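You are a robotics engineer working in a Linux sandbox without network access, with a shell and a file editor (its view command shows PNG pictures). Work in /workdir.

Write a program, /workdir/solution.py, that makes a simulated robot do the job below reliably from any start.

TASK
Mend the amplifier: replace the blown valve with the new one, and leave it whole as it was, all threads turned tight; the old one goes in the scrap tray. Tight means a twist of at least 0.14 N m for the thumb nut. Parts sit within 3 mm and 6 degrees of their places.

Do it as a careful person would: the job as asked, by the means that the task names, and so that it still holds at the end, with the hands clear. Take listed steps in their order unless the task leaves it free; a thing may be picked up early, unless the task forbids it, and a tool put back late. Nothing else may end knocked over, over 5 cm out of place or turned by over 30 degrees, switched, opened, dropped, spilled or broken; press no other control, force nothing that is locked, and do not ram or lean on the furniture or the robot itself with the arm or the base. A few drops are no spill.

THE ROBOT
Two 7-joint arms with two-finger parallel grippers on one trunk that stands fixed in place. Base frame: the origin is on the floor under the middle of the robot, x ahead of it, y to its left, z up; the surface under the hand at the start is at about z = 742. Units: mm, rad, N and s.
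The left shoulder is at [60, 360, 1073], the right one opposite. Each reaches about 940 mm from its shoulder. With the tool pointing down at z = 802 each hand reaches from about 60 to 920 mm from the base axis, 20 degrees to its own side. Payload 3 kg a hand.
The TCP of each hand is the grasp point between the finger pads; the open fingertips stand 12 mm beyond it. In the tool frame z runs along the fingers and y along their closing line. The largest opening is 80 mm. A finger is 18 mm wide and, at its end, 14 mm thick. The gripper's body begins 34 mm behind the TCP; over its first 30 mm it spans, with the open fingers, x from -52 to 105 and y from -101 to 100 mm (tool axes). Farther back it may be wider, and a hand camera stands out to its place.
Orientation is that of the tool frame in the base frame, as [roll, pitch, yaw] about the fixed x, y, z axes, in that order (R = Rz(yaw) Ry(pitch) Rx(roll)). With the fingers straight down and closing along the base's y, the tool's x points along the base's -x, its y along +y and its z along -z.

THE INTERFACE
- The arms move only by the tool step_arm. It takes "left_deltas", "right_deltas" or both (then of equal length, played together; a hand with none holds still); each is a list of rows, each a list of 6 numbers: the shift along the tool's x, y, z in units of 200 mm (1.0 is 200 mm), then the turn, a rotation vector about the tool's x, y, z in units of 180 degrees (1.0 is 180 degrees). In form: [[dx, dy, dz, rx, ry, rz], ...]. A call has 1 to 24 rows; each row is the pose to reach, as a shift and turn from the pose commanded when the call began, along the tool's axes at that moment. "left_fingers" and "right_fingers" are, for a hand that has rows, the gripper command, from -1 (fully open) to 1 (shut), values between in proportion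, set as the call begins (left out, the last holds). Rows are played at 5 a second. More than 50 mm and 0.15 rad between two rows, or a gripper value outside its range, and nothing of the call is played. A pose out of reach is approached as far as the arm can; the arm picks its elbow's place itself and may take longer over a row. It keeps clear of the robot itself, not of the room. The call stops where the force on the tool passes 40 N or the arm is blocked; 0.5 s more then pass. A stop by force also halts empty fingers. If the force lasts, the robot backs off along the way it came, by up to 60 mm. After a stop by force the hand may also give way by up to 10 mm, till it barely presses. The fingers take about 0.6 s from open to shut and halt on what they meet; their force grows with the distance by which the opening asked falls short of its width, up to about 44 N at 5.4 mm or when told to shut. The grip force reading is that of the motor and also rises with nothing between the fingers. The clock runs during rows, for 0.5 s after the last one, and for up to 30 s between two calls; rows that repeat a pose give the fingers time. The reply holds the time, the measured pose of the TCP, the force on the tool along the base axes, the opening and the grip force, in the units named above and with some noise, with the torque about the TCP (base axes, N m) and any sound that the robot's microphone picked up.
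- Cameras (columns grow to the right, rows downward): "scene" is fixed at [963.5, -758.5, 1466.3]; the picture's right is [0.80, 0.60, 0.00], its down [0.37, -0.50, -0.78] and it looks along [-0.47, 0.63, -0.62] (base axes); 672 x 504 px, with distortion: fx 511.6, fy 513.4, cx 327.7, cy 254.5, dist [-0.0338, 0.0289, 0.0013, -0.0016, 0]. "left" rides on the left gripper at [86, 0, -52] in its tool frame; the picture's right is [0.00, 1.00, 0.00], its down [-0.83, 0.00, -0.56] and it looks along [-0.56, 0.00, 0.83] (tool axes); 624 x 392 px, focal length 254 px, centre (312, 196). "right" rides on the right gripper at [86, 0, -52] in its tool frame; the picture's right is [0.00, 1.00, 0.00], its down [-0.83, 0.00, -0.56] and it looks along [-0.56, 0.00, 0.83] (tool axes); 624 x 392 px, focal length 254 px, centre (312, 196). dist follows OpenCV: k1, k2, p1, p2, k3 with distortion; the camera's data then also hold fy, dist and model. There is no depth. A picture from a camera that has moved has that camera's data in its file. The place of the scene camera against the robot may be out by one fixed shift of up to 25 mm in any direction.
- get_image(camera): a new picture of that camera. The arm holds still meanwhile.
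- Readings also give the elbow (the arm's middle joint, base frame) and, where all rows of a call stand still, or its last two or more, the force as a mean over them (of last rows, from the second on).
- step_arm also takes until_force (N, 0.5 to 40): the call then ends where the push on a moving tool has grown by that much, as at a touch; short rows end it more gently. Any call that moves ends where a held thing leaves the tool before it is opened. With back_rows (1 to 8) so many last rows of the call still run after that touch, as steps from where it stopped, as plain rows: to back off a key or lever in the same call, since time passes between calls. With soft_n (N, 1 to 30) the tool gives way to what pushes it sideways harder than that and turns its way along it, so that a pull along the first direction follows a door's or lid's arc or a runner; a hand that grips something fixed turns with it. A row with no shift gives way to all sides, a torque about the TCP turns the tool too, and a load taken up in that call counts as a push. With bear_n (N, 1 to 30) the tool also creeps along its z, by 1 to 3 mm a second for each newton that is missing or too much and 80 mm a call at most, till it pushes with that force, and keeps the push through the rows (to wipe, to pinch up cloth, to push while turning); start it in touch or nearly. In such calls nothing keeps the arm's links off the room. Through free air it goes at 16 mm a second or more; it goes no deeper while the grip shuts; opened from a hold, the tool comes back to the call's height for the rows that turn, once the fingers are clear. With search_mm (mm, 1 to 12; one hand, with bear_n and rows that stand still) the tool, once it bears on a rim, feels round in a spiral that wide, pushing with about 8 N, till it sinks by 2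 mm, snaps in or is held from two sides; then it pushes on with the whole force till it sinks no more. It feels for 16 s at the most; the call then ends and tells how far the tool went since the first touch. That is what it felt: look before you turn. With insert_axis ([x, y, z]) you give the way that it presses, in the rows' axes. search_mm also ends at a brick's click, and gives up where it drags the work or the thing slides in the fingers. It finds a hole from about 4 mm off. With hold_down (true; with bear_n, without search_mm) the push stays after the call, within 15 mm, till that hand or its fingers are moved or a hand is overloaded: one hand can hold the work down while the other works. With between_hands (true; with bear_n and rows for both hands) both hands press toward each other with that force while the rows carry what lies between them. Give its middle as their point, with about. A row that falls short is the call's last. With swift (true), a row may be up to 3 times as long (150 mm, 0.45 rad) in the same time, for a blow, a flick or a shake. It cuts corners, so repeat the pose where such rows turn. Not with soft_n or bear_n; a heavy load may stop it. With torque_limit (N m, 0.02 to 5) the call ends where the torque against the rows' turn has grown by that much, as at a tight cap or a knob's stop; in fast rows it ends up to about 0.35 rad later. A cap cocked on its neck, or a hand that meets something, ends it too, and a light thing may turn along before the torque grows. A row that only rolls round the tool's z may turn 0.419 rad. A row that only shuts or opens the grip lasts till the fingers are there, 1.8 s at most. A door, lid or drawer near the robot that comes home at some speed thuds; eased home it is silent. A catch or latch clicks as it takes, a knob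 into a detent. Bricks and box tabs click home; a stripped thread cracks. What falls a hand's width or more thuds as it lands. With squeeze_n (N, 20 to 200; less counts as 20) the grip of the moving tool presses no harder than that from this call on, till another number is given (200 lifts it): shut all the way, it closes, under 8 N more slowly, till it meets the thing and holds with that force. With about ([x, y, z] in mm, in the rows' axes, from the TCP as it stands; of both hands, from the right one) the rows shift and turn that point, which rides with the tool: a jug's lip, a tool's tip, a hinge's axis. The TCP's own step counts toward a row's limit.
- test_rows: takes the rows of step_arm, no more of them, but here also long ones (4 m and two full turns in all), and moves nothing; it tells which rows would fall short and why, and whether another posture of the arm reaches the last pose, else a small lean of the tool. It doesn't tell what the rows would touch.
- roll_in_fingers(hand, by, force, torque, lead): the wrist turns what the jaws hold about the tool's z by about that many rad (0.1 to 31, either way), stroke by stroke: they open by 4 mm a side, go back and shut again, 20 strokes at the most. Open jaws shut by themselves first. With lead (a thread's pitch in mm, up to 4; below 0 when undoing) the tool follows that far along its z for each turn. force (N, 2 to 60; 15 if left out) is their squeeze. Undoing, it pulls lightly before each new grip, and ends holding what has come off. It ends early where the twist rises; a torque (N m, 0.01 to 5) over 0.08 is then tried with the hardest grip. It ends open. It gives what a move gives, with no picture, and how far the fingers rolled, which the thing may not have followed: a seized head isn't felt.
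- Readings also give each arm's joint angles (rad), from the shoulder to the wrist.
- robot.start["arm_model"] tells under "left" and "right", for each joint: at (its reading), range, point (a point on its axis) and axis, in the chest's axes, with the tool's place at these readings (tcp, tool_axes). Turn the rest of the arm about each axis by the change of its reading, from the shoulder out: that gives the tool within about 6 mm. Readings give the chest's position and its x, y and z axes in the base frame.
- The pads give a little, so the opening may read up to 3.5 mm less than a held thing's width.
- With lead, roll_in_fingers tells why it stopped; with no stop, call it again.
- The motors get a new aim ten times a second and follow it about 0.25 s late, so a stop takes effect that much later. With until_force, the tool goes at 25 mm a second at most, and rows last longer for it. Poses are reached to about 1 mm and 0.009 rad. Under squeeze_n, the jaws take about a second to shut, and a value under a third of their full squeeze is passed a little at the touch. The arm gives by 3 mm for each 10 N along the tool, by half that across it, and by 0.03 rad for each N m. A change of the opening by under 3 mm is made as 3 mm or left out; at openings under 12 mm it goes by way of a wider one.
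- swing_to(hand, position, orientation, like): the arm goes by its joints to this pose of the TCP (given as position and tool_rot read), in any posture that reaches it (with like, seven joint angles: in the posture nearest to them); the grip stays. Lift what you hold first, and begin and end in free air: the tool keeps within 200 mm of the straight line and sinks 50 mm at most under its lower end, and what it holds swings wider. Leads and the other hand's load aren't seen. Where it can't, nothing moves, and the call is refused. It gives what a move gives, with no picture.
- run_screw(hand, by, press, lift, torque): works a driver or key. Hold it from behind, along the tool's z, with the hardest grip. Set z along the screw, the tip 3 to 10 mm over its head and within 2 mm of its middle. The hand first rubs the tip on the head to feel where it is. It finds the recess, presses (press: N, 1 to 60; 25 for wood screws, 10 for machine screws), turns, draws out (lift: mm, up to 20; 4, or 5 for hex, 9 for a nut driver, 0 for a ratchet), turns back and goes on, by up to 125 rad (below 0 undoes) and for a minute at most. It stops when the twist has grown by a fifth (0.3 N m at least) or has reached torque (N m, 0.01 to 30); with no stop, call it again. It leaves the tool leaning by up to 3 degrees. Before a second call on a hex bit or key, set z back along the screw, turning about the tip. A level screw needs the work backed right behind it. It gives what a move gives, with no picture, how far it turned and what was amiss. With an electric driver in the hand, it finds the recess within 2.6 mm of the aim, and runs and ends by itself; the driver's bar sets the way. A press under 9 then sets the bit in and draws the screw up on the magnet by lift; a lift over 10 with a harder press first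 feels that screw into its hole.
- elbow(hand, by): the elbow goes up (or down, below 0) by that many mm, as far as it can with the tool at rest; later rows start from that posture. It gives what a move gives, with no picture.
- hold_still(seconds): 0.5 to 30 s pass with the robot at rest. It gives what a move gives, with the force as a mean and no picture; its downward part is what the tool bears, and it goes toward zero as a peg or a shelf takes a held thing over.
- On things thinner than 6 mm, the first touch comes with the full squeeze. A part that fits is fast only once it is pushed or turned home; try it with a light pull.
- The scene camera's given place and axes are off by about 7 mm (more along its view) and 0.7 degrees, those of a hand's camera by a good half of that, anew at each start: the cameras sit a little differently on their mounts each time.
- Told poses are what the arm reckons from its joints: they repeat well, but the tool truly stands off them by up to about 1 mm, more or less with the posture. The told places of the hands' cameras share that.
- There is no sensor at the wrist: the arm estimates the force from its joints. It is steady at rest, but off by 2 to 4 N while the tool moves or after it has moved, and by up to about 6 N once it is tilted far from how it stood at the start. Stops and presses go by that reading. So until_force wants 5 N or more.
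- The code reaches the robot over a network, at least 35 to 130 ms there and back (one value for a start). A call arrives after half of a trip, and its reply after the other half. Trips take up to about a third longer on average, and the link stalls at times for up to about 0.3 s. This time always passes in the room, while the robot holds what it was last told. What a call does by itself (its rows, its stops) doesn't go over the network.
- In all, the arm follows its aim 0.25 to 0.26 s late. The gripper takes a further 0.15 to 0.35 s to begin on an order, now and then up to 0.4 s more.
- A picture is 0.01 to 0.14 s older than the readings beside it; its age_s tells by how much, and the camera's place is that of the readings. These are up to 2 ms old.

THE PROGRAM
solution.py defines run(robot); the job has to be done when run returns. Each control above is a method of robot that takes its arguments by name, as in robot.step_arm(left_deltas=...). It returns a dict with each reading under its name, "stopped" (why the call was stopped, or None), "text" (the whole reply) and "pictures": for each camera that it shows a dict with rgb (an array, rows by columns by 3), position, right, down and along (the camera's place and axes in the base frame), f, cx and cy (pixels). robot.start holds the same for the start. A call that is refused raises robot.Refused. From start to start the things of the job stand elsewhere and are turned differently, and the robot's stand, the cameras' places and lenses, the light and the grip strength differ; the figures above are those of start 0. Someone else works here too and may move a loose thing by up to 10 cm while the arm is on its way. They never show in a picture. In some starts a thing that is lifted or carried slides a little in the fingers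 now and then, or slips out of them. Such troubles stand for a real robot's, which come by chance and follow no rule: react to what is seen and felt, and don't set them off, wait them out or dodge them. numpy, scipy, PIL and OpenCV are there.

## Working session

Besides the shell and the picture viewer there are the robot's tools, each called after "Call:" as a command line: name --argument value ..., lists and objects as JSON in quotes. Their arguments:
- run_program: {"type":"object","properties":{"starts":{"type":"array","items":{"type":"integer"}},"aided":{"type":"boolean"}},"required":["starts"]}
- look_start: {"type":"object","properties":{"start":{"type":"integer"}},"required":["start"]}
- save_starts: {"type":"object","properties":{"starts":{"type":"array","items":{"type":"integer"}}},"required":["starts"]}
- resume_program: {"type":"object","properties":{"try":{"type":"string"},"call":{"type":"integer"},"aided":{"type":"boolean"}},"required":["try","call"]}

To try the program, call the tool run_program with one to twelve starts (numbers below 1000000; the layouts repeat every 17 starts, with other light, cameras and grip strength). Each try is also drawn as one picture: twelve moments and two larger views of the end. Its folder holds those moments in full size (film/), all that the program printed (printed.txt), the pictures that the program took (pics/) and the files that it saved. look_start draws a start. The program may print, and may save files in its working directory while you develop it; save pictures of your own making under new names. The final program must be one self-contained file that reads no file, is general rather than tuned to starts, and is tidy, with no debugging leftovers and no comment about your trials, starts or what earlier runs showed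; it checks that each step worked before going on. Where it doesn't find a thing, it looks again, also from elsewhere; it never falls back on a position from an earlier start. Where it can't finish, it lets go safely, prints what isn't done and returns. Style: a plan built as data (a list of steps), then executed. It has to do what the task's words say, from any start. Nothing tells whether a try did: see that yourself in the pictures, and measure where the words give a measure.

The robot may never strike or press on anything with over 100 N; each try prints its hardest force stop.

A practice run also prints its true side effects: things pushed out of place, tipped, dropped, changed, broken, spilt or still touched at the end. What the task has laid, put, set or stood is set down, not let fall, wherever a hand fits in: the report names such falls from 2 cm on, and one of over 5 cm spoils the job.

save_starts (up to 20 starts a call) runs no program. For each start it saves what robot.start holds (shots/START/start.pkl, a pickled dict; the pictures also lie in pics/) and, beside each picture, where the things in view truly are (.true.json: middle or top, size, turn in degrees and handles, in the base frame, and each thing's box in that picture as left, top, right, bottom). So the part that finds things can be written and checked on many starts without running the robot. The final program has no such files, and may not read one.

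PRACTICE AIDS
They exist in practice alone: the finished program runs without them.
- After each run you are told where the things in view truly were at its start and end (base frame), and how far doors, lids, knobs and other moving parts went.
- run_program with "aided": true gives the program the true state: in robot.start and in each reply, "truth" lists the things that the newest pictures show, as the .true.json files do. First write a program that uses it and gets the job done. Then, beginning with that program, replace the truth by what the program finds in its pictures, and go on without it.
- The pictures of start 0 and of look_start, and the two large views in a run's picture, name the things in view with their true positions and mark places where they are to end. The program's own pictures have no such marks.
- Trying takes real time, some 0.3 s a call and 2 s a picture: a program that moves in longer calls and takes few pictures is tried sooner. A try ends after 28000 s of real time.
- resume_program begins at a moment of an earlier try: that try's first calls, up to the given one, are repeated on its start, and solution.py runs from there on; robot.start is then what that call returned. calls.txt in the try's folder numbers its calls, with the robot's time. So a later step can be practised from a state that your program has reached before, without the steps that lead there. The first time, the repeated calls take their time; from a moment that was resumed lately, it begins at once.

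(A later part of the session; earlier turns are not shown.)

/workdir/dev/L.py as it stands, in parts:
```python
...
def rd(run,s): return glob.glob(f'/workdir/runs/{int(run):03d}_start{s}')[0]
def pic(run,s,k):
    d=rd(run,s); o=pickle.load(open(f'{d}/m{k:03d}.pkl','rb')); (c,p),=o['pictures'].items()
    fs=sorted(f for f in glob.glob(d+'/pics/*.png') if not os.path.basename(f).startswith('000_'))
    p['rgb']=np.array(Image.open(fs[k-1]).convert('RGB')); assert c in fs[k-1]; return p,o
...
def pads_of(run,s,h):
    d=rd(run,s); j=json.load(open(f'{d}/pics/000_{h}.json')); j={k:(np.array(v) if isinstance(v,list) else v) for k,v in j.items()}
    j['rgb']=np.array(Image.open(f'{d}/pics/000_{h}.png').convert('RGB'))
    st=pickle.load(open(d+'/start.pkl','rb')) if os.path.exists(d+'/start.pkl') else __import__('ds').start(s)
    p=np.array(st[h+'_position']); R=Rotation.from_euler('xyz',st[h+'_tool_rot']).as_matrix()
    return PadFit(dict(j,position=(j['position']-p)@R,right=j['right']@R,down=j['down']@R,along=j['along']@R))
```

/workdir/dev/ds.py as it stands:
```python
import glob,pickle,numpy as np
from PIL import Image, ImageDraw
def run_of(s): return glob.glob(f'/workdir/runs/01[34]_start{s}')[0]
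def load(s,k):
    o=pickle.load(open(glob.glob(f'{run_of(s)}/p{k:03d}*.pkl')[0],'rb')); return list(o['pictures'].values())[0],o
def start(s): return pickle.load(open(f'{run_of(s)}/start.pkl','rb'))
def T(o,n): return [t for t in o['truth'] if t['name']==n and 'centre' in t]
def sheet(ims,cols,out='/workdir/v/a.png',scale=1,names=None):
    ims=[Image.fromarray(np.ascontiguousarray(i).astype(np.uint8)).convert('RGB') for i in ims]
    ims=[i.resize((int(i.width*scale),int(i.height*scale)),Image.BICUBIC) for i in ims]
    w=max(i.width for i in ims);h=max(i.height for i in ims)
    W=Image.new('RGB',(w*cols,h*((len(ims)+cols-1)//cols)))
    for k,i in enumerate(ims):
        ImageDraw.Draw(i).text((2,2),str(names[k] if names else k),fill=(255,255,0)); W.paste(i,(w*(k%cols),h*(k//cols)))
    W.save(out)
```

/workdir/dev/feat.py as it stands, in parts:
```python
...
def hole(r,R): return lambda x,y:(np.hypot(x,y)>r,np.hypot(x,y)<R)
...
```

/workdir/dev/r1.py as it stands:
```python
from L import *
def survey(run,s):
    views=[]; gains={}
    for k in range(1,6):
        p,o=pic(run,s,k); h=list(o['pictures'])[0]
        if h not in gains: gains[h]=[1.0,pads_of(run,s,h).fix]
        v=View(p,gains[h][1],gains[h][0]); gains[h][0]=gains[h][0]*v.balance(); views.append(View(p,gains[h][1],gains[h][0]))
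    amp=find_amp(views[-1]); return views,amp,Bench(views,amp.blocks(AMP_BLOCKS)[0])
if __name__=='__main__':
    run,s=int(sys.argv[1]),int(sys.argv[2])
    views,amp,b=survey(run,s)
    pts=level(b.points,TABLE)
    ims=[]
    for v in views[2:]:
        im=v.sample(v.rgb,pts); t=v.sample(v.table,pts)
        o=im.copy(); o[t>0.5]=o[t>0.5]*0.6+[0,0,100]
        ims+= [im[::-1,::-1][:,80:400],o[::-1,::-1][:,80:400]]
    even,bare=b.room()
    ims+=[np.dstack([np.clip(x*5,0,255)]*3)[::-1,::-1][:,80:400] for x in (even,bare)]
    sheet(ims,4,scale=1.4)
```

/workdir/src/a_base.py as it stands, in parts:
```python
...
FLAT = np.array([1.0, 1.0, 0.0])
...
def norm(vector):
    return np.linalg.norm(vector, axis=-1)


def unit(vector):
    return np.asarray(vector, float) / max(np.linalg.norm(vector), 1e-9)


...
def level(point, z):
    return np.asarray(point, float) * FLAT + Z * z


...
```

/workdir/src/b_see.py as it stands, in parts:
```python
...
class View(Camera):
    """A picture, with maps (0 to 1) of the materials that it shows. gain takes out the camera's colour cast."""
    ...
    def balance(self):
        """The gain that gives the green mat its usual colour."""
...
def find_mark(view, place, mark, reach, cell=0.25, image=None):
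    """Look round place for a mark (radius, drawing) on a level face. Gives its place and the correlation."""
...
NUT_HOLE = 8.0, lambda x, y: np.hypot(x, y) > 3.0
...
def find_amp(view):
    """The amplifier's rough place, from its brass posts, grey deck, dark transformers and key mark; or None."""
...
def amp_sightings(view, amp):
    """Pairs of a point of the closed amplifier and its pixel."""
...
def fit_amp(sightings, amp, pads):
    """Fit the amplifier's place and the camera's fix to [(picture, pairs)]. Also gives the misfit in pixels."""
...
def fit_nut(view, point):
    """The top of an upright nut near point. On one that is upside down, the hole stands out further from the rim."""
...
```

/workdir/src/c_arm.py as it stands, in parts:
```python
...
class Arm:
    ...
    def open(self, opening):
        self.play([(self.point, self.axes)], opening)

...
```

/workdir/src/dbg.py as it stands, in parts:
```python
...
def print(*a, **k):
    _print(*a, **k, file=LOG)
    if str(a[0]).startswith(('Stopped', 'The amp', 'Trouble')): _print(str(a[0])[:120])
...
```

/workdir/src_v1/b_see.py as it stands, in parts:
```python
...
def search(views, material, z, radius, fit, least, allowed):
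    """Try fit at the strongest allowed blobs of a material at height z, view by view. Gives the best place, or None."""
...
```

```bash
cd /workdir; f(){ sed -n "/^$2 /,\$p" runs/025_start$1/log.txt | grep -v "^      truth" | cut -c1-${4:-230} | head -$3; echo; }; f 3 8 22; f 11 8 30
```

```text
8 fit the new valve (call 318, pic 22, t 519.4) q2 -0.145 -0.295
    [334 p25] fit_part: new valve (<[ 417.5 -620.6  758. ] 46.0 t90>, 0.84) floor 742.0 truth [([416.0, -618.0, 762.0], -40.0, 81)]
    [334 p25] examine: new valve guess <[ 417.8 -623.9  758. ] 42.0 t90> -> <[ 417.5 -620.6  762.6] 46.0 t81>
    [335] grasp right new valve at [ 404.2 -634.3  763.4] yaw 46 z-axis [ 10.  11. -99.] middle [-18.8   0.    3.6] lean 90 w 32.0 cost (2.26)
    [342 p25] feel: touched r [ 403.2 -636.4  779.9] d[ 0.7 -0.3  0.1] F[0.4, 1.0, 2.5] w47.6/0.4
   !! Trouble the fingers met something on their way to the new valve | grasp:1175 < grasp:1799 < pick:1162 < take_valve:1558 < <lambda>:1657 < fetch:1182 < fit_valve:1657
      l [ 379.9  469.8 1099.6] d[-0.1 -0.2 -0.4] F[-1.5, -0.8, 2.8] w47.4/0.1 [-0.168, -0.696, -0.145, 2.632, -0.094, 1.204, -0.243]
      r [ 403.2 -636.4  779.9] d[ 0.7 -0.3  0.1] F[0.4, 1.0, 2.5] w47.6/0.4 [-0.204, 0.393, -0.391, 2.501, 0.911, 0.374, -2.238]
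Trouble while I tried to fit the new valve: the fingers met something on their way to the new valve.
8 fit the new valve (call 348, pic 28, t 562.9) q2 -0.141 -0.634
    [358 p31] sightings: new valve ((<[ 421.6 -620.1  758. ] 42.0 t90>, 0.87), (<[ 679.3 -467.7  758. ] 86.0 t90>, 0.55), (<[ 320.  -936.7  756. ] 178.0 t90>, 0.55))
    [358 p31] sightings: new valve ((<[ 415.8 -624.6  758. ] 48.0 t90>, 0.85), (<[ 373.4 -522.9  766. ] 92.0 t90>, 0.48))
    [358 p31] sightings: new valve ((<[ 358.  -939.9  756. ] 4.0 t90>, 0.65), (<[ 355.7 -939.6  756. ] 0.0 t90>, 0.65), (<[ 610.2 -938.3  756. ] 6.0 t90>, 0.63))
    [372 p34] fit_part: new valve (<[ 416.7 -619.6  762. ] 46.0 t90>, 0.84) floor 742.0 truth [([416.0, -618.0, 762.0], -40.0, 81)]
    [372 p34] examine: new valve guess <[ 421.6 -620.1  758. ] 42.0 t90> -> <[ 416.7 -619.6  766.8] 46.0 t81>
    [373] grasp right new valve at [ 400.  -636.9  765.5] yaw 46 z-axis [ 10.  11. -99.] middle [-24.   -0.    2.3] lean 90 w 32.0 cost (2.37)
    [382 p34] feel: touched r [ 399.1 -638.9  779.9] d[ 0.6 -0.4  0. ] F[1.6, 2.2, 4.4] w47.4/0.2
   !! Trouble the fingers met something on their way to the new valve | grasp:1175 < grasp:1799 < pick:1162 < take_valve:1558 < <lambda>:1657 < fetch:1182 < fit_valve:1657
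      l [ 380.4  469.5 1099.4] d[ 0.4 -0.5 -0.6] F[1.2, 1.2, 0.3] w61.4/0.0 [-0.168, -0.695, -0.141, 2.63, -0.094, 1.204, -0.243]
      r [ 399.1 -638.9  779.9] d[ 0.6 -0.4  0. ] F[1.6, 2.2, 4.4] w47.4/0.2 [-0.433, 0.361, -0.192, 2.525, 0.759, 0.314, -2.138]
Trouble while I tried to fit the new valve: the fingers met something on their way to the new valve.
8 fit the new valve (call 388, pic 37, t 625.0) q2 -0.141 -0.368

8 fit the new valve (call 326, pic 21, t 511.4) q2 0.279 -0.599
    [341 p24] fit_part: new valve (<[ 473.2 -419.5  766. ] 60.0 t90>, 0.79) floor 750.0 truth [([474.0, -418.0, 765.0], 144.0, 92)]
    [341 p24] examine: new valve guess <[ 472.2 -422.1  766. ] 58.0 t90> -> <[ 473.2 -419.5  765.7] 60.0 t92>
    [342] grasp right new valve at [ 482.8 -403.   766.9] yaw 60 z-axis [  -2.   -3. -100.] middle [19.  0.  2.] lean 90 w 29.0 cost (9.65)
    [355 p24] take: r [ 483.4 -403.2  766.6] d[ 0.6 -0.7  0.1] F[-0.4, -0.7, 1.2] w27.6/28.0
    [356 p24] parking: <[ 603. -405.  742.] -4.8>
    [360 p24] lower: -0.9 r [ 622.6 -406.9  759.1] d[ 0.7 -0.3  0. ] F[1.0, -2.1, 0.1] w27.3/28.2
    [377 p27] fit_part: new valve (<[ 604.3 -405.5  758. ] -6.0 t90>, 0.90) floor 742.0 truth [([604.0, -405.0, 757.0], 78.0, 92)]
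    [377 p27] examine: new valve guess <[ 603.7 -405.4  757.1] -4.5 t90> -> <[ 604.3 -405.5  757.7] -6.0 t92>
    [378] grasp right new valve at [ 585.5 -403.6  760.4] yaw -6 z-axis [  -4.    0. -100.] middle [-19.   0.   2.] lean 90 w 32.0 cost (9.54)
    [387 p27] take: r [ 585.7 -404.   760.4] d[ 0.2 -0.4 -0. ] F[1.6, -1.8, 1.7] w30.4/28.5
    [388 p27] parking: <[ 603. -405.  742.] -4.8>
    [390 p27] lower: 0.4 r [ 584.  -403.7  760.4] d[-0.1 -0.3  0. ] F[2.2, -0.4, -0.5] w30.4/28.5
    [407 p30] fit_part: new valve (<[ 602.3 -404.7  758. ] -6.0 t90>, 0.90) floor 742.0 truth [([603.0, -405.0, 757.0], 79.0, 92)]
    [407 p30] examine: new valve guess <[ 602.9 -405.3  758.4] -4.9 t90> -> <[ 602.3 -404.7  757.7] -6.0 t92>
    [408] grasp right new valve at [ 583.5 -402.7  760.4] yaw -6 z-axis [  -4.    0. -100.] middle [-19.   0.   2.] lean 90 w 32.0 cost (9.54)
    [417 p30] take: r [ 583.5 -403.1  760.1] d[-0.  -0.4 -0.3] F[-0.3, -0.3, 0.3] w30.1/25.3
    [418 p30] parking: <[ 603. -405.  742.] -4.8>
    [420 p30] lower: -0.4 r [ 584.4 -403.8  759.6] d[ 0.3 -0.4  0. ] F[1.7, -0.5, -0.7] w30.1/25.1
    [437 p33] fit_part: new valve (<[ 604.8 -405.7  758. ] -6.0 t90>, 0.90) floor 742.0 truth [([604.0, -405.0, 757.0], 78.0, 92)]
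    [437 p33] examine: new valve guess <[ 603.3 -405.5  757.6] -5.0 t90> -> <[ 604.8 -405.7  757.7] -6.0 t92>
    [438] grasp right new valve at [ 586.  -403.7  760.4] yaw -6 z-axis [  -4.    0. -100.] middle [-19.   0.   2.] lean 90 w 32.0 cost (9.54)
    [452 p33] take: r [ 585.3 -403.9  760.8] d[ 0.1 -0.3  0.5] F[3.4, -0.5, -1.3] w30.4/25.4
    [453 p33] parking: <[ 603. -405.  742.] -4.8>
    [455 p33] lower: 0.4 r [ 584.1 -403.8  760.4] d[ 0.  -0.4  0. ] F[2.1, -1.7, -2.1] w30.4/25.0
    [472 p36] fit_part: new valve (<[ 604.5 -405.2  758. ] -6.0 t90>, 0.90) floor 742.0 truth [([604.0, -405.0, 757.0], 79.0, 92)]
    [472 p36] examine: new valve guess <[ 603.  -405.4  758.4] -4.9 t90> -> <[ 604.5 -405.2  757.7] -6.0 t92>
    [473] grasp right new valve at [ 585.7 -403.2  760.4] yaw -6 z-axis [  -4.    0. -100.] middle [-19.   0.   2.] lean 90 w 32.0 cost (9.54)
    [487 p36] take: r [ 584.9 -402.6  760.3] d[-0.  -0.3 -0.2] F[3.1, -1.4, -1.5] w30.4/25.2
    [488 p36] parking: <[ 603. -405.  742.] -4.8>
```

```bash
cd /workdir; f(){ sed -n "/^$2 /,\$p" runs/025_start$1/log.txt | grep -v "^      truth" | cut -c1-${4:-230} | head -$3; echo; }; f 5 8 75
```

```text
8 fit the new valve (call 315, pic 23, t 514.8) q2 -0.168 -0.819
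    [330 p26] fit_part: new valve (<[ 627.9 -411.2  758. ] 276.0 t90>, 0.90) floor 742.0 truth [([627.0, -413.0, 758.0], -179.0, 92)]
    [330 p26] examine: new valve guess <[ 621.9 -413.3  758. ] 276.0 t90> -> <[ 627.9 -411.2  757.7] 276.0 t92>
    [331] grasp right new valve at [ 625.3 -392.5  767. ] yaw -85 z-axis [ 30.   7. -95.] middle [-19.3  -2.1   8.3] lean 90 w 32.0 cost (8.42)
    [342 p26] take: r [ 624.8 -392.1  767.3] d[-0.8  0.7 -0.6] F[1.8, -0.4, -0.6] w30.1/28.0
    [364 p26] take: l [ 500.    27.4 1029.8] d[-1.6 -0.7 -0.2] F[-4.0, -1.4, 2.6] w28.1/28.4
    [368 p27] __init__: <stripe sc 0.02 ang 48 aside -2.4 along 13.2> off_key 22.3 truth [([498.0, 2.0, 1032.0], 1.0, 88)]
    [390 p28] __init__: <stripe sc 0.81 ang 5 aside 0.8 along -4.9> off_key 22.2 truth [([504.0, 0.0, 1029.0], 7.0, 91)]
    [390 p28] stripe_in: roll -127.3
    [404 p28] take: r [ 499.5  -27.1 1028.6] d[-0.5 -0.1 -1.4] F[0.3, -2.2, 2.0] w30.6/28.1
    [424 p28] take: l [ 499.2   26.2 1029.1] d[-2.3 -1.4 -0.3] F[-6.2, 1.1, 2.1] w28.3/28.3
    [428 p29] __init__: <stripe sc 1.12 ang 5 aside 0.1 along -1.0> off_key 22.2 truth [([502.0, 1.0, 1032.0], 2.0, 88)]
    [428 p29] stripe_in: roll -7.5
      [430] SWING right [-0.166, -0.698, -0.145, 2.63, -0.098, 1.206, -0.241] [380.0, -469.7, 1100.1]
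    [435 p30] follow: <[731.4  -1.3   0. ] -112.5> cage [([666.0, 299.0, 788.0], -95.0, 0)] nuts [([639.0, 199.0, 746.0], -158.0, 0), ([594.0, 90.0, 746.0], -169.0, 0)] new [([728.0, -4.0, 974.0], -105.0, 3)]
    [435 p30] __init__: <stripe sc 1.25 ang 7 aside 0.8 along -1.2> off_key 10.0 truth [([728.0, -4.0, 974.0], -105.0, 3)]
    [435 p30] stripe_in: roll -10.1
    [443 p30] feel: touched l [731.8   0.6 876.8] d[-2.2 -1.   0. ] F[0.3, 1.3, -1.0] w28.1/27.5
      [444] heard: snap
    [444 p30] feel: touched l [733.1  -0.3 868.2] d[-0.1 -2.3 -0.1] F[1.6, -0.8, -1.5] w28.1/27.0
    [452 p31] __init__: <stripe sc 0.99 ang 6 aside -0.9 along -3.4> off_key -0.0 truth [([730.0, 1.0, 843.0], -113.0, 3)]
9 put the cage back (call 452, pic 31, t 721.5) q2 0.19 -0.145
    [455 p32] follow: <[731.3  -1.3   0. ] -112.6> cage [([666.0, 299.0, 788.0], -95.0, 0)] nuts [([639.0, 199.0, 746.0], -158.0, 0), ([594.0, 90.0, 746.0], -169.0, 0)] new [([730.0, 1.0, 843.0], -113.0, 3)]
    [470 p35] fit_part: cage (<[664.6 288.5 788. ] 174.0>, 0.65) floor 740.0 truth [([666.0, 299.0, 788.0], -95.0, 0)]
    [470 p35] fit_cage: (<[665.3 300.  836. ] 83.5>, 0.92)
    [470 p35] fit_cage: (<[663.2 298.2 836. ] 83.5>, 0.90)
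    [470 p35] fit_cage: (<[664.5 296.2 836. ] 83.5>, 0.92)
    [470 p35] examine: cage guess <[665.9 296.4 787.5] -6.0> -> <[664.5 296.2 788. ] -6.5>
    [471] grasp left cage at [664.5 296.2 825. ] yaw -96 z-axis [   0.    0. -100.] middle [ 0.  0. 37.] lean -0 w 46.0 cost (2.12)
    [482 p35] take: l [664.6 295.9 825.5] d[-1.3 -2.4  0.2] F[-1.3, 0.4, -0.1] w45.5/25.6
    [488 p36] fit_held_cage: above 1.47 turn -0.10 truth [([730.0, -2.0, 962.0], -112.0, 0)]
    [502 p36] lower: -0.1 l [731.5  -1.8 893.7] d[-1.7 -2.3  0. ] F[-0.4, 0.9, 0.2] w45.5/25.1
    [504 p37] fit_held_cage: above 1.58 turn -0.40 truth [([732.0, 0.0, 856.0], -112.0, 0)]
10 start the near thumb nut (call 506, pic 37, t 799.4) q2 0.344 -0.145
    [510 p38] follow: <[731.4  -1.    0. ] -112.5> cage [([732.0, 0.0, 856.0], -112.0, 0)] nuts [([639.0, 199.0, 746.0], -158.0, 0), ([594.0, 90.0, 746.0], -169.0, 0)] new [([730.0, 1.0, 843.0], -113.0, 3)]
    [525 p41] fit_part: thumb nut (<[637.7 198.1 746.5] 0.0 t180>, 0.97) floor 740.0 truth [([639.0, 199.0, 746.0], -158.0, 0)]
    [525 p41] examine: thumb nut guess <[638.6 197.9 745.6] 74.3> -> <[637.7 198.1 746.5] 0.0 t180>
    [526] grasp left thumb nut at [636.8 201.5 756.4] yaw -75 z-axis [ 13. -48. -87.] middle [ 1.9  0.  10.3] lean -150 w 22.0 cost (31.60)
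    [540 p41] take: l [637.2 201.7 756.8] d[-1.4 -1.7  0.5] F[-2.3, -1.0, 4.7] w21.1/24.4
    [541 p41] parking: <[540. 117. 740.] -116.8>
    [545 p41] lower: 1.7 l [534.3 107.4 756.6] d[-1.9 -2.2  0. ] F[-1.5, -1.3, -1.1] w21.1/24.6
    [562 p44] fit_part: thumb nut (<[535.4 110.8 751. ] 240.0 t90>, 0.85) floor 740.0 truth [([539.0, 112.0, 750.0], 156.0, 90)]
    [562 p44] examine: thumb nut guess <[538.1 114.8 750.2] 63.2 t90> -> <[535.4 110.8 751. ] 240.0 t90>
      [563] TEST right hand would fall short: row 9 (row 9: the arm would meet the other arm; short by 76.0 mm and 0.14 rad; no clear posture reaches the last pose from here; it
    [563 p44] can_take: no right [532.6 106.1 757.1]
    [564] grasp left thumb nut at [532.6 106.1 757.1] yaw 60 z-axis [ 25.  43. -87.] middle [-1.7  0.   8. ] lean -60 w 22.0 cost (13.16)
    [575 p44] take: l [532.2 105.8 757.3] d[-2.  -1.9  0.2] F[-1.9, 0.3, -0.6] w20.7/25.2
    [576 p44] parking: <[513. 108. 740.] -119.1>
    [582 p44] feel: touched l [508.9 103.  757.8] d[-2.1 -1.4  0. ] F[-1.0, -0.6, -0.7] w20.5/25.0
    [582 p44] lower: 2.9 l [508.9 103.  757.8] d[-2.1 -1.4  0. ] F[-1.0, -0.6, -0.7] w20.5/25.0
    [599 p47] fit_part: thumb nut (<[508.2 104.8 746.5] 0.0 t180>, 0.95) floor 740.0 truth [([512.0, 105.0, 746.0], -40.0, 0)]
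    [599 p47] examine: thumb nut guess <[510.9 106.5 750.7] -29.5> -> <[508.2 104.8 746.5] 0.0 t180>
    [600] grasp left thumb nut at [505.2 106.6 756.4] yaw -30 z-axis [ 43. -25. -87.] middle [ 1.9 -0.  10.3] lean -150 w 22.0 cost (30.11)
    [612 p47] shut: l [505.8 107.1 757.7] d[-1.2 -0.7  1.4] F[-3.6, 2.7, 6.1] w0.0/33.2
   !! Trouble the left hand missed the thumb nut | take:813 < grasp:1176 < grasp:1799 < pick:1162 < take_nut:1428 < <lambda>:1446
      l [505.8 107.1 757.7] d[-1.2 -0.7  1.4] F[-3.6, 2.7, 6.1] w0.0/33.2 [0.33, 0.648, 0.216, 2.508, 0.192, -0.531, -0.253]
      r [ 380.  -469.7 1100.1] d[0.  0.3 0.1] F[2.1, 0.2, -0.8] w49.7/0.0 [-0.166, -0.698, -0.145, 2.63, -0.098, 1.206, -0.241]
Trouble while I tried to start the near thumb nut: the left hand missed the thumb nut.
10 start the near thumb nut (call 618, pic 50, t 979.5) q2 0.222 -0.145
    [622 p51] follow: <[731.5  -1.    0. ] -112.4> cage [([732.0, 0.0, 856.0], -112.0, 0)] nuts [([605.0, 131.0, 746.0], -39.0, 0), ([594.0, 90.0, 746.0], -169.0, 0)] new [([730.0, 1.0, 843.0], -113.0, 3)]
    [625 p52] follow: <[731.5  -0.9   0. ] -112.4> cage [([732.0, 0.0, 856.0], -112.0, 0)] nuts [([605.0, 131.0, 746.0], -39.0, 0), ([594.0, 90.0, 746.0], -169.0, 0)] new [([730.0, 1.0, 843.0], -113.0, 3)]
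    [625 p52] fit_nut: (<[755.1  56.4 906. ] 0.0>, 0.00) beyond 0.00 truth [([594.0, 90.0, 746.0], -169.0, 0)]
    [635 p55] sightings: thumb nut ((<[466.9  53.9 751. ] 10.0 t90>, 0.94), (<[590.2 135.8 751. ] 348.0 t90>, 0.93), (<[ 289.9 -105.3  751. ] 286.0 t90>, 0.77))
    [635 p55] sightings: thumb nut ((<[605.1 141.1 751. ] 116.0 t90>, 0.96), (<[ 272.5 -110.8  746.5] 0.0>, 0.92), (<[ 272.5 -110.9  746.5] 0.0>, 0.92))
    [635 p55] sightings: thumb nut ((<[594.6 120.1 751. ] 278.0 t90>, 0.93), (<[513.6  32.7 751. ] 308.0 t90>, 0.72), (<[492.2 -69.6 751. ] 330.0 t90>, 0.68))
    [649 p58] fit_part: thumb nut (<[602.9 129.3 746.5] 0.0 t180>, 0.96) floor 740.0 truth [([605.0, 131.0, 746.0], -39.0, 0)]
    [649 p58] examine: thumb nut guess <[605.1 141.1 751. ] 116.0 t90> -> <[602.9 129.3 746.5] 0.0 t180>
    [650] grasp left thumb nut at [599.9 127.6 756.4] yaw 30 z-axis [ 43.  25. -87.] middle [ 1.9  0.  10.3] lean -150 w 22.0 cost (30.55)
    [661 p58] take: l [600.1 127.5 756.5] d[-1.3 -1.9 -0.4] F[-1.5, -1.2, 0.6] w20.3/23.5
    [662 p58] parking: <[540. 117. 740.] -116.8>
    [666 p58] lower: 1.2 l [535.4 107.5 756.1] d[-0.8 -2.1  0. ] F[-0.6, -0.5, -1.0] w20.3/23.3
    [683 p61] fit_part: thumb nut (<[541.  110.6 746.5] 0.0 t180>, 0.83) floor 740.0 truth [([543.0, 113.0, 750.0], 155.0, 90)]
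    [683 p61] examine: thumb nut guess <[539.1 114.9 749.7] 63.1 t90> -> <[541.  110.6 746.5] 0.0 t180>
    [684] grasp left thumb nut at [539.2 113.6 756.4] yaw -60 z-axis [ 25. -43. -87.] middle [ 1.9 -0.  10.3] lean -150 w 22.0 cost (30.33)
    [698 p61] shut: l [539.6 113.7 756.1] d[-1.3 -1.8 -0.2] F[-1.5, 0.0, 2.0] w0.0/32.1
```

```bash
cd /workdir; f(){ sed -n "/^$2 /,\$p" runs/025_start$1/log.txt | grep -v "^      truth" | cut -c1-${4:-200} | head -$3; echo; }; grep -n "fit_held_cage\|fit_amp" runs/025_start16/log.txt | head -2; f 16 8 62 | grep -v "feel: touched"; grep -h "180)" runs/02[2-5]*/log.txt | grep -c "thumb"
```

```text
4:    [29 p9] fit_amp: <[857.6 277.9   0. ] -43.4> rms 0.27 n [10, 12, 11] truth [([858.0, 277.0, 856.0], -44.0, 0)]
22:    [292 p14] fit_held_cage: above -0.75 turn 7.40 truth [([858.0, 277.0, 856.0], -44.0, 0)]
8 fit the new valve (call 375, pic 21, t 635.1) q2 -0.26 -0.707
    [385 p24] sightings: new valve ((<[439.6 -84.1 766. ] 154.0 t90>, 0.83), (<[417.3  82.8 756. ] 90.0 t90>, 0.72), (<[359.  170.7 756. ] 286.0 t90>, 0.72))
    [385 p24] sightings: new valve ((<[439.4 -84.4 766. ] 158.0 t90>, 0.85), (<[ 266.7 -559.3  756. ] 84.0 t90>, 0.55), (<[ 271.4 -129.9  756. ] 86.0 t90>, 0.54))
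    [385 p24] sightings: new valve ((<[ 277.9 -169.9  756. ] 90.0 t90>, 0.66), (<[ 252.8 -451.9  756. ] 178.0 t90>, 0.61), (<[444.  -89.7 766. ] 162.0 t90>, 0.60))
    [399 p27] fit_part: new valve (<[440.3 -84.2 766. ] 156.0 t90>, 0.82) floor 750.0 truth [([438.0, -82.0, 765.0], -119.0, 92)]
    [399 p27] examine: new valve guess <[439.4 -84.4 766. ] 158.0 t90> -> <[440.3 -84.2 765.7] 156.0 t92>
      [400] TEST left hand would fall short: row 8, 9 (row 8: the arm would meet the other arm; short by 9.0 mm and 0.0 rad; no clear posture reaches the last pose from here; it
    [400 p27] can_take: no left [422.9 -76.4 766.9]
    [401] grasp right new valve at [457.6 -91.8 768.4] yaw -204 z-axis [   4.   -2. -100.] middle [-19.  -0.   2.] lean 90 w 32.0 cost (2.06)
    [415 p27] take: r [457.4 -91.9 768.6] d[-0.3  1.1  0.1] F[0.7, 1.9, 0.5] w30.4/28.4
    [432 p27] take: l [ 500.1   26.9 1029.9] d[0.7 1.1 1.1] F[-1.9, 5.4, -0.8] w27.6/28.7
    [436 p28] __init__: <stripe sc 1.00 ang -14 aside 0.2 along 2.7> off_key -46.1 truth [([500.0, 3.0, 1029.0], -177.0, 89)]
    [436 p28] stripe_in: roll 13.0
    [443 p29] follow: <[857.3 276.8   0. ] -43.8> cage [([667.0, -17.0, 790.0], -122.0, 0)] nuts [([604.0, 262.0, 746.0], -57.0, 0), ([668.0, 235.0, 746.0], -16.0, 0)] new [([846.0, 278.0, 977.0], -59
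    [443 p29] __init__: <stripe sc 0.88 ang -15 aside -0.5 along 3.2> off_key -14.8 truth [([846.0, 278.0, 977.0], -59.0, 1)]
    [443 p29] stripe_in: roll 14.5
      [452] heard: snap
    [458 p30] __init__: <stripe sc 0.79 ang -15 aside 0.2 along 0.3> off_key 0.5 truth [([857.0, 276.0, 842.0], -44.0, 0)]
9 put the cage back (call 458, pic 30, t 761.4) q2 -0.23 -0.36
    [461 p31] follow: <[857.4 276.6   0. ] -43.8> cage [([667.0, -17.0, 790.0], -122.0, 0)] nuts [([604.0, 262.0, 746.0], -57.0, 0), ([668.0, 235.0, 746.0], -16.0, 0)] new [([857.0, 276.0, 842.0], -44
    [476 p34] fit_part: cage (<[666.9 -19.7 790. ] 148.0>, 0.75) floor 742.0 truth [([667.0, -17.0, 790.0], -122.0, 0)]
    [476 p34] fit_cage: (<[666.3 -15.8 838. ] 58.5>, 0.82)
    [476 p34] fit_cage: (<[666.4 -16.5 838. ] 58.5>, 0.86)
    [476 p34] fit_cage: (<[666.6 -16.6 838. ] 59.0>, 0.91)
    [476 p34] examine: cage guess <[666.7 -16.5 790.5] -31.7> -> <[666.6 -16.6 790. ] -31.0>
    [477] grasp left cage at [666.6 -16.6 827. ] yaw -121 z-axis [   0.    0. -100.] middle [ 0.  0. 37.] lean -0 w 46.0 cost (2.35)
    [486 p34] take: l [666.2 -15.8 827.1] d[-0.4  0.8  0.1] F[-1.3, 0.5, 0.2] w45.5/27.5
    [492 p35] fit_held_cage: above -0.27 turn -0.00 truth [([847.0, 278.0, 963.0], -45.0, 0)]
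    [510 p35] lower: 9.4 l [857.2 276.8 902.6] d[0.1 0.6 0. ] F[-1.2, 0.9, 0.6] w45.5/27.8
    [512 p36] fit_held_cage: above 0.33 turn 0.20 truth [([858.0, 276.0, 865.0], -37.0, 0)]
    [521 p36] lower: 10.0 l [857.3 276.6 902.6] d[0.1 0.5 0. ] F[-1.3, 1.6, 0.2] w45.5/27.4
    [523 p37] fit_held_cage: above 0.08 turn -0.20 truth [([858.0, 276.0, 866.0], -36.0, 0)]
    [533 p37] lower: 9.7 l [858.7 277.  902.6] d[1.2 0.5 0. ] F[-1.6, 2.1, 0.8] w45.5/27.4
    [535 p38] fit_held_cage: above -0.16 turn -0.10 truth [([859.0, 277.0, 866.0], -38.0, 0)]
    [545 p38] lower: 9.4 l [858.9 278.4 902.5] d[0.6 0.9 0. ] F[-0.4, 1.6, 0.4] w45.5/27.7
    [547 p39] fit_held_cage: above 0.26 turn -0.10 truth [([860.0, 278.0, 866.0], -37.0, 0)]
    [557 p39] lower: 10.0 l [857.4 276.4 902.7] d[0.7 0.7 0. ] F[0.1, 1.9, 0.6] w45.5/27.8
    [559 p40] fit_held_cage: above 0.16 turn 0.40 truth [([858.0, 276.0, 866.0], -37.0, 0)]
    [569 p40] lower: 9.8 l [859.1 276.2 902.6] d[0.4 0.5 0. ] F[-1.1, 0.9, -0.1] w45.5/27.2
    [571 p41] fit_held_cage: above 0.22 turn 0.40 truth [([860.0, 276.0, 866.0], -37.0, 0)]
    [581 p41] lower: 9.9 l [856.4 278.5 902.6] d[0.2 0.4 0. ] F[-0.7, 0.4, 1.9] w45.5/27.6
    [583 p42] fit_held_cage: above 0.31 turn 0.50 truth [([857.0, 278.0, 866.0], -37.0, 0)]
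    [593 p42] lower: 10.0 l [858.9 276.  902.6] d[0.6 0.2 0. ] F[-0.8, 2.0, 0.3] w45.5/27.5
    [595 p43] fit_held_cage: above -0.02 turn 0.40 truth [([860.0, 276.0, 866.0], -36.0, 0)]
    [600 p43] lower: 9.7 l [858.7 276.2 902.7] d[0.1 0.3 0. ] F[-1.7, 1.9, -1.1] w45.5/27.4
    [602 p44] fit_held_cage: above 0.10 turn 0.60 truth [([859.0, 276.0, 866.0], -38.0, 0)]
    [607 p44] lower: 9.8 l [856.6 278.2 902.6] d[0.1 0.2 0. ] F[-1.6, 2.7, 0.6] w45.5/26.9
    [609 p45] fit_held_cage: above -0.03 turn 0.60 truth [([857.0, 278.0, 866.0], -36.0, 0)]
    [619 p45] lower: 9.6 l [856.1 277.6 902.6] d[0.6 0.1 0. ] F[-2.5, 1.8, -0.3] w45.5/27.4

0
```

```bash
cd /workdir/dev; python L.py 2 1.2 25:16:14 25:16:35 25:5:41 25:5:61
```

```text
(no output)
```

View /workdir/v/a.png

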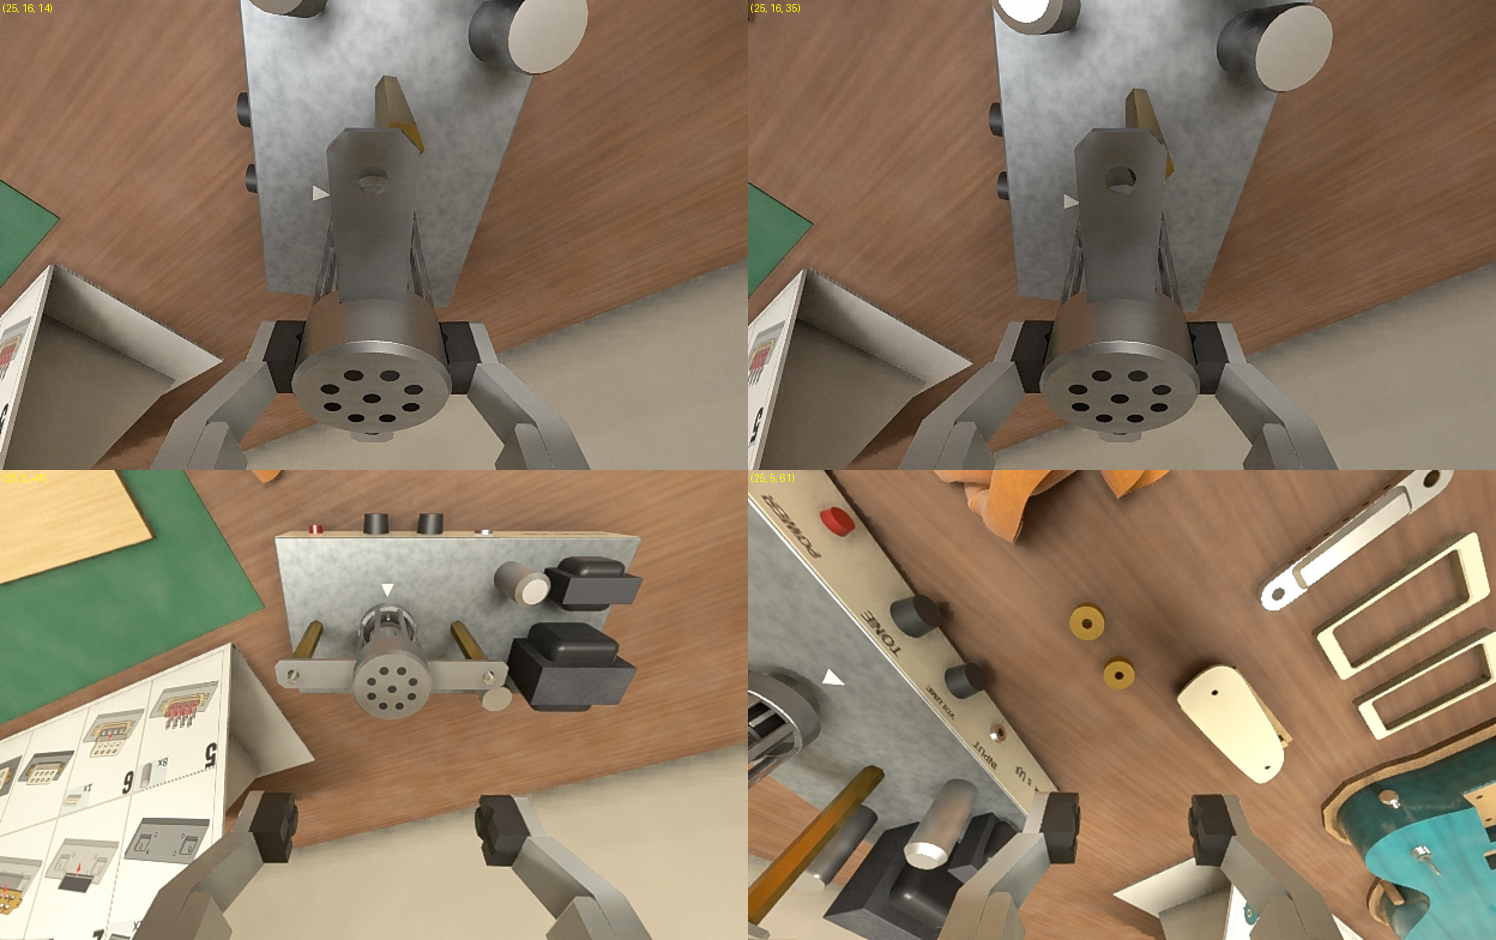

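```bash
cd /workdir/dev; sed -i "s|fs=sorted(f for f in glob.glob(d+'/pics/\*.png') if not os.path.basename(f).startswith('000_'))|fs=sorted((f for f in glob.glob(d+'/pics/*.png') if not os.path.basename(f).startswith('000_')),key=lambda f:int(os.path.basename(f).split('_')[0]))|" L.py; python L.py 2 1.2 25:16:14 25:16:35 25:5:41 25:5:61
```

```text
(no output)
```

View /workdir/v/a.png

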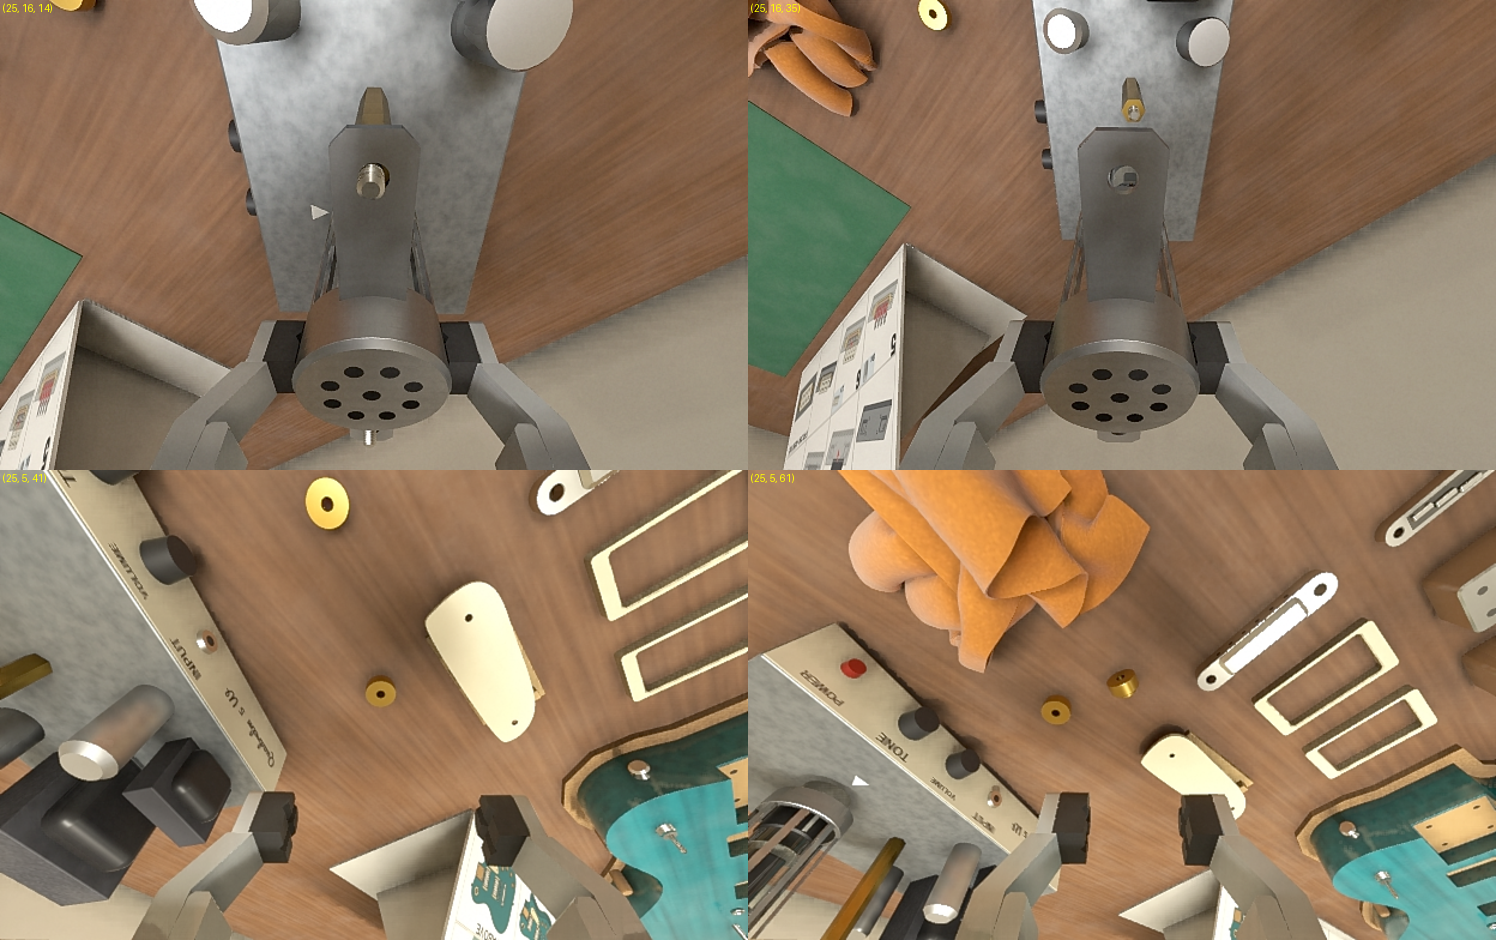

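```bash
cd /workdir/dev; cat > r4.py <<'E'
from r1 import *
def armfix(run,s):
    """redo the calibration of measure_amp"""
    h=list(pic(run,s,6)[1]['pictures'])[0]; pads=pads_of(run,s,h); views,amp,b=survey(run,s)
    g=1.0
    for k in range(1,6):
        p,o=pic(run,s,k)
        if list(o['pictures'])[0]==h: g=g*View(p,pads.fix,g).balance()
    amp=find_amp(View(pic(run,s,6)[0],pads.fix,g))
    si=[(pic(run,s,k)[0],amp_sightings(View(pic(run,s,k)[0],pads.fix,g),amp)) for k in (7,8,9)]
    amp,fix,_=fit_amp(si,amp,pads); return h,fix,g,amp,b
def truth(run,s,k,name,near):
    ts=[t for t in pic(run,s,k)[1]['truth'] if t['name']==name and 'centre' in t]
    return min(ts,key=lambda t:norm(np.array(t['centre'])-near))
if __name__=='__main__':
  for run,s in ((25,5),(22,11),(23,3)):
    h,fix,g,amp,b=armfix(run,s); print(run,s,fix)
    for l in open(rd(run,s)+'/log.txt'):
        m=re.search(r'p(\d+)\] fit_part: thumb nut \(<\[(.*?)\]',l)
        if not m: continue
        k=int(m.group(1)); p=np.array(m.group(2).split(),float); t=truth(run,s,k,'thumb nut',p); c=np.array(t['centre'])
        if list(pic(run,s,k)[1]['pictures'])[0]!=h: continue
        out=[]
        for j in (k-2,k-1,k):
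            v=View(pic(run,s,j)[0],fix,g); hole,sc=fit_nut(v,level(p,753))
            _,m2=find_mark(v,hole,NUT_HOLE,2,image=v.rgb[...,0].copy())
            out.append(f'{(hole.point-c)[:2]} m{m2:.2f} b{hole.beyond:5.2f} z{v.point[2]:.0f}')
        print(k,t['tilt'],(p-c)[:2],' | '.join(out))
E
python r4.py
```

```text
25 5 [-4.23  2.11 -9.63  0.03 -0.   -0.01]
41 0 [-1.3 -0.9] [-1.61  2.08] m0.99 b-0.23 z942 | [-4.24 -0.44] m0.99 b-0.27 z942 | [-2.93 -4.15] m1.00 b-0.17 z942
44 90 [-3.6 -1.2] [-1.59  0.16] m0.00 b 0.00 z941 | [-3.72 -1.27] m0.00 b 0.00 z942 | [-2.82 -3.45] m0.00 b 0.00 z941
47 0 [-3.8 -0.2] [-2.08  5.1 ] m1.00 b 0.07 z941 | [-6.71  1.97] m1.00 b-0.12 z941 | [-5.65 -2.83] m1.00 b-0.08 z942
58 0 [-2.1 -1.7] [-1.88  2.39] m0.99 b-0.31 z941 | [-5.16 -0.22] m1.00 b-0.16 z941 | [-3.96 -4.1 ] m1.00 b-0.13 z941
61 90 [-2.  -2.4] [-1.81  0.52] m0.00 b 0.00 z942 | [-4.94 -1.07] m0.00 b 0.00 z942 | [-3.89 -4.11] m0.00 b 0.00 z942
72 90 [-47.9 -92.7] [-45.26 -89.73] m0.00 b 1.09 z941 | [-47.53 -90.89] m0.07 b 1.01 z942 | [-49.99 -97.48] m0.00 b 0.52 z942
83 90 [-4.8  4.6] [-3.99  6.27] m0.00 b 0.00 z942 | [-7.86  6.31] m0.00 b 0.00 z942 | [-11.68  -0.17] m0.00 b-1.93 z943
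94 0 [-285.8 -128.6] [-285.8 -128.6] m0.00 b 0.00 z942 | [-285.8 -128.6] m0.00 b 0.00 z942 | [-297.3  -117.11] m0.00 b 0.00 z943
97 0 [-76.6 -56.4] [-80.02 -55.6 ] m0.46 b-0.18 z941 | [-74.17 -49.22] m0.47 b 0.51 z942 | [-76.6 -56.4] m0.00 b 0.00 z943
100 90 [-2.8  2. ] [-2.37  3.53] m0.00 b 0.00 z941 | [-6.84  3.54] m0.00 b 0.00 z941 | [-5.59  0.09] m0.00 b 0.00 z942
111 90 [-3.5  1.6] [-3.14  2.59] m0.00 b 0.00 z942 | [-7.09  3.13] m0.00 b 0.00 z942 | [-6.37 -0.25] m0.00 b 0.00 z943
22 11 [-2.9   7.44 -4.55  0.   -0.    0.  ]
21 0 [-0.3 -1.4] [-0.78 -0.9 ] m0.99 b-0.25 z939 | [-0.83 -1.94] m0.99 b-0.27 z938 | [ 0.32 -2.18] m0.98 b 2.25 z938
23 3 [-5.47 -3.91 -0.16 -0.02  0.01  0.  ]
21 0 [ 0.2 -0.1] [ 0.66 -1.17] m0.96 b-0.38 z931 | [ 1.49 -0.51] m0.99 b-0.34 z931 | [1.29 0.31] m0.99 b-0.28 z931
```

```bash
cd /workdir/dev; cat > r5.py <<'E'
from r4 import *
np.set_printoptions(precision=3)
for run,s in [(25,5),(25,3),(25,11),(25,16),(24,5),(23,5)]:
    h,fix,g,amp,b=armfix(run,s); p=pic(run,s,7)[0]; pads=pads_of(run,s,h)
    print(run,s,h,{k:v for k,v in p.items() if k not in('rgb','position','right','down','along')},p['rgb'].shape,'\n   pads',pads.fix,'fix',fix)
E
python r5.py; grep -l dist ../runs/01[349]*/pics/000_left.json | wc -l
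```

```text
25 5 left {'f': 253.5, 'cx': 312.0, 'cy': 196.0, 'age_s': 0.046} (392, 624, 3) 
   pads [-4.418 -0.31  -8.596  0.001 -0.003 -0.013] fix [-4.233  2.107 -9.634  0.027 -0.005 -0.008]
25 3 left {'f': 253.5, 'cx': 312.0, 'cy': 196.0, 'age_s': 0.019} (392, 624, 3) 
   pads [-4.914 -2.328 -1.555  0.     0.001 -0.   ] fix [-5.54  -3.545 -0.382 -0.017  0.006 -0.001]
25 11 right {'f': 253.5, 'cx': 312.0, 'cy': 196.0, 'age_s': 0.022} (392, 624, 3) 
   pads [-2.775  6.896 -4.749 -0.001 -0.001  0.   ] fix [-2.908  7.355 -4.524  0.002 -0.     0.001]
25 16 left {'f': 253.5, 'cx': 312.0, 'cy': 196.0, 'age_s': 0.114} (392, 624, 3) 
   pads [-0.475 -0.095 -7.741  0.001 -0.001 -0.006] fix [-1.43  -0.237 -7.189 -0.003  0.008 -0.012]
24 5 left {'f': 253.5, 'cx': 312.0, 'cy': 196.0, 'age_s': 0.034} (392, 624, 3) 
   pads [-4.418 -0.31  -8.596  0.001 -0.003 -0.013] fix [-4.156  2.319 -9.737  0.029 -0.005 -0.008]
23 5 left {'f': 253.5, 'cx': 312.0, 'cy': 196.0, 'age_s': 0.033} (392, 624, 3) 
   pads [-4.418 -0.31  -8.596  0.001 -0.003 -0.013] fix [-4.38   2.245 -9.636  0.028 -0.004 -0.009]
0
```

```bash
cd /workdir/dev; cat > r6.py <<'E'
from r4 import *
def debias(views,pts):
    A=[];y=[]
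    for v,p in zip(views,pts):
        a=unit((p-v.point)*FLAT)[:2]; A+=[[1,0,a[0],-a[1]],[0,1,a[1],a[0]]]; y+=list(p[:2])
    A+=[[0,0,.2,0],[0,0,0,.2]]; y+=[0,0]
    return np.linalg.lstsq(np.array(A,float),np.array(y),rcond=None)[0]
for run,s,ks in ((25,5,(41,47,58)),(22,11,(21,)),(23,3,(21,))):
    h,fix,g,amp,b=armfix(run,s); pf=pads_of(run,s,h).fix
    for k in ks:
      l=[l for l in open(rd(run,s)+'/log.txt') if f'p{k}] fit_part: thumb' in l][0]; p=np.array(re.search(r'\(<\[(.*?)\]',l).group(1).split(),float)
      c=np.array(truth(run,s,k,'thumb nut',p)['centre'])
      for fx in (pf,fix):
        vs=[View(pic(run,s,j)[0],fx,g) for j in (k-2,k-1,k)]; hs=[fit_nut(v,level(p,753))[0].point for v in vs]
        print(s,k,[(q-c)[:2] for q in hs],debias(vs,hs)-np.r_[c[:2],0,0])
E
python r6.py
```

```text
5 41 [array([-1.05, -1.84]), array([-0.33, -1.36]), array([-0.64, -0.8 ])] [-1.01 -1.22  0.61 -0.06]
5 41 [array([-1.61,  2.08]), array([-4.24, -0.44]), array([-2.93, -4.15])] [-1.02 -1.26 -3.34 -0.03]
5 47 [array([-2.46,  1.18]), array([-3.17,  0.18]), array([-2.68, -0.17])] [-2.34  0.38 -0.67 -0.32]
5 47 [array([-2.08,  5.1 ]), array([-6.71,  1.97]), array([-5.65, -2.83])] [-2.37  0.37 -4.57 -0.33]
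5 58 [array([-1.73, -1.67]), array([-1.41, -1.6 ]), array([-1.44, -1.28])] [-1.66 -1.42  0.26 -0.07]
5 58 [array([-1.88,  2.39]), array([-5.16, -0.22]), array([-3.96, -4.1 ])] [-1.62 -1.33 -3.63 -0.31]
11 21 [array([-0.46, -1.08]), array([-0.54, -1.71]), array([ 0.22, -1.83])] [-0.01 -1.33 -0.56 -0.02]
11 21 [array([-0.78, -0.9 ]), array([-0.83, -1.94]), array([ 0.32, -2.18])] [-0.02 -1.33 -0.92 -0.03]
3 21 [array([0.42, 2.26]), array([-1.84,  0.52]), array([-0.93, -2.5 ])] [ 0.61 -0.3  -2.58 -0.  ]
3 21 [array([ 0.66, -1.17]), array([ 1.49, -0.51]), array([1.29, 0.31])] [ 0.71 -0.29  0.83 -0.07]
```

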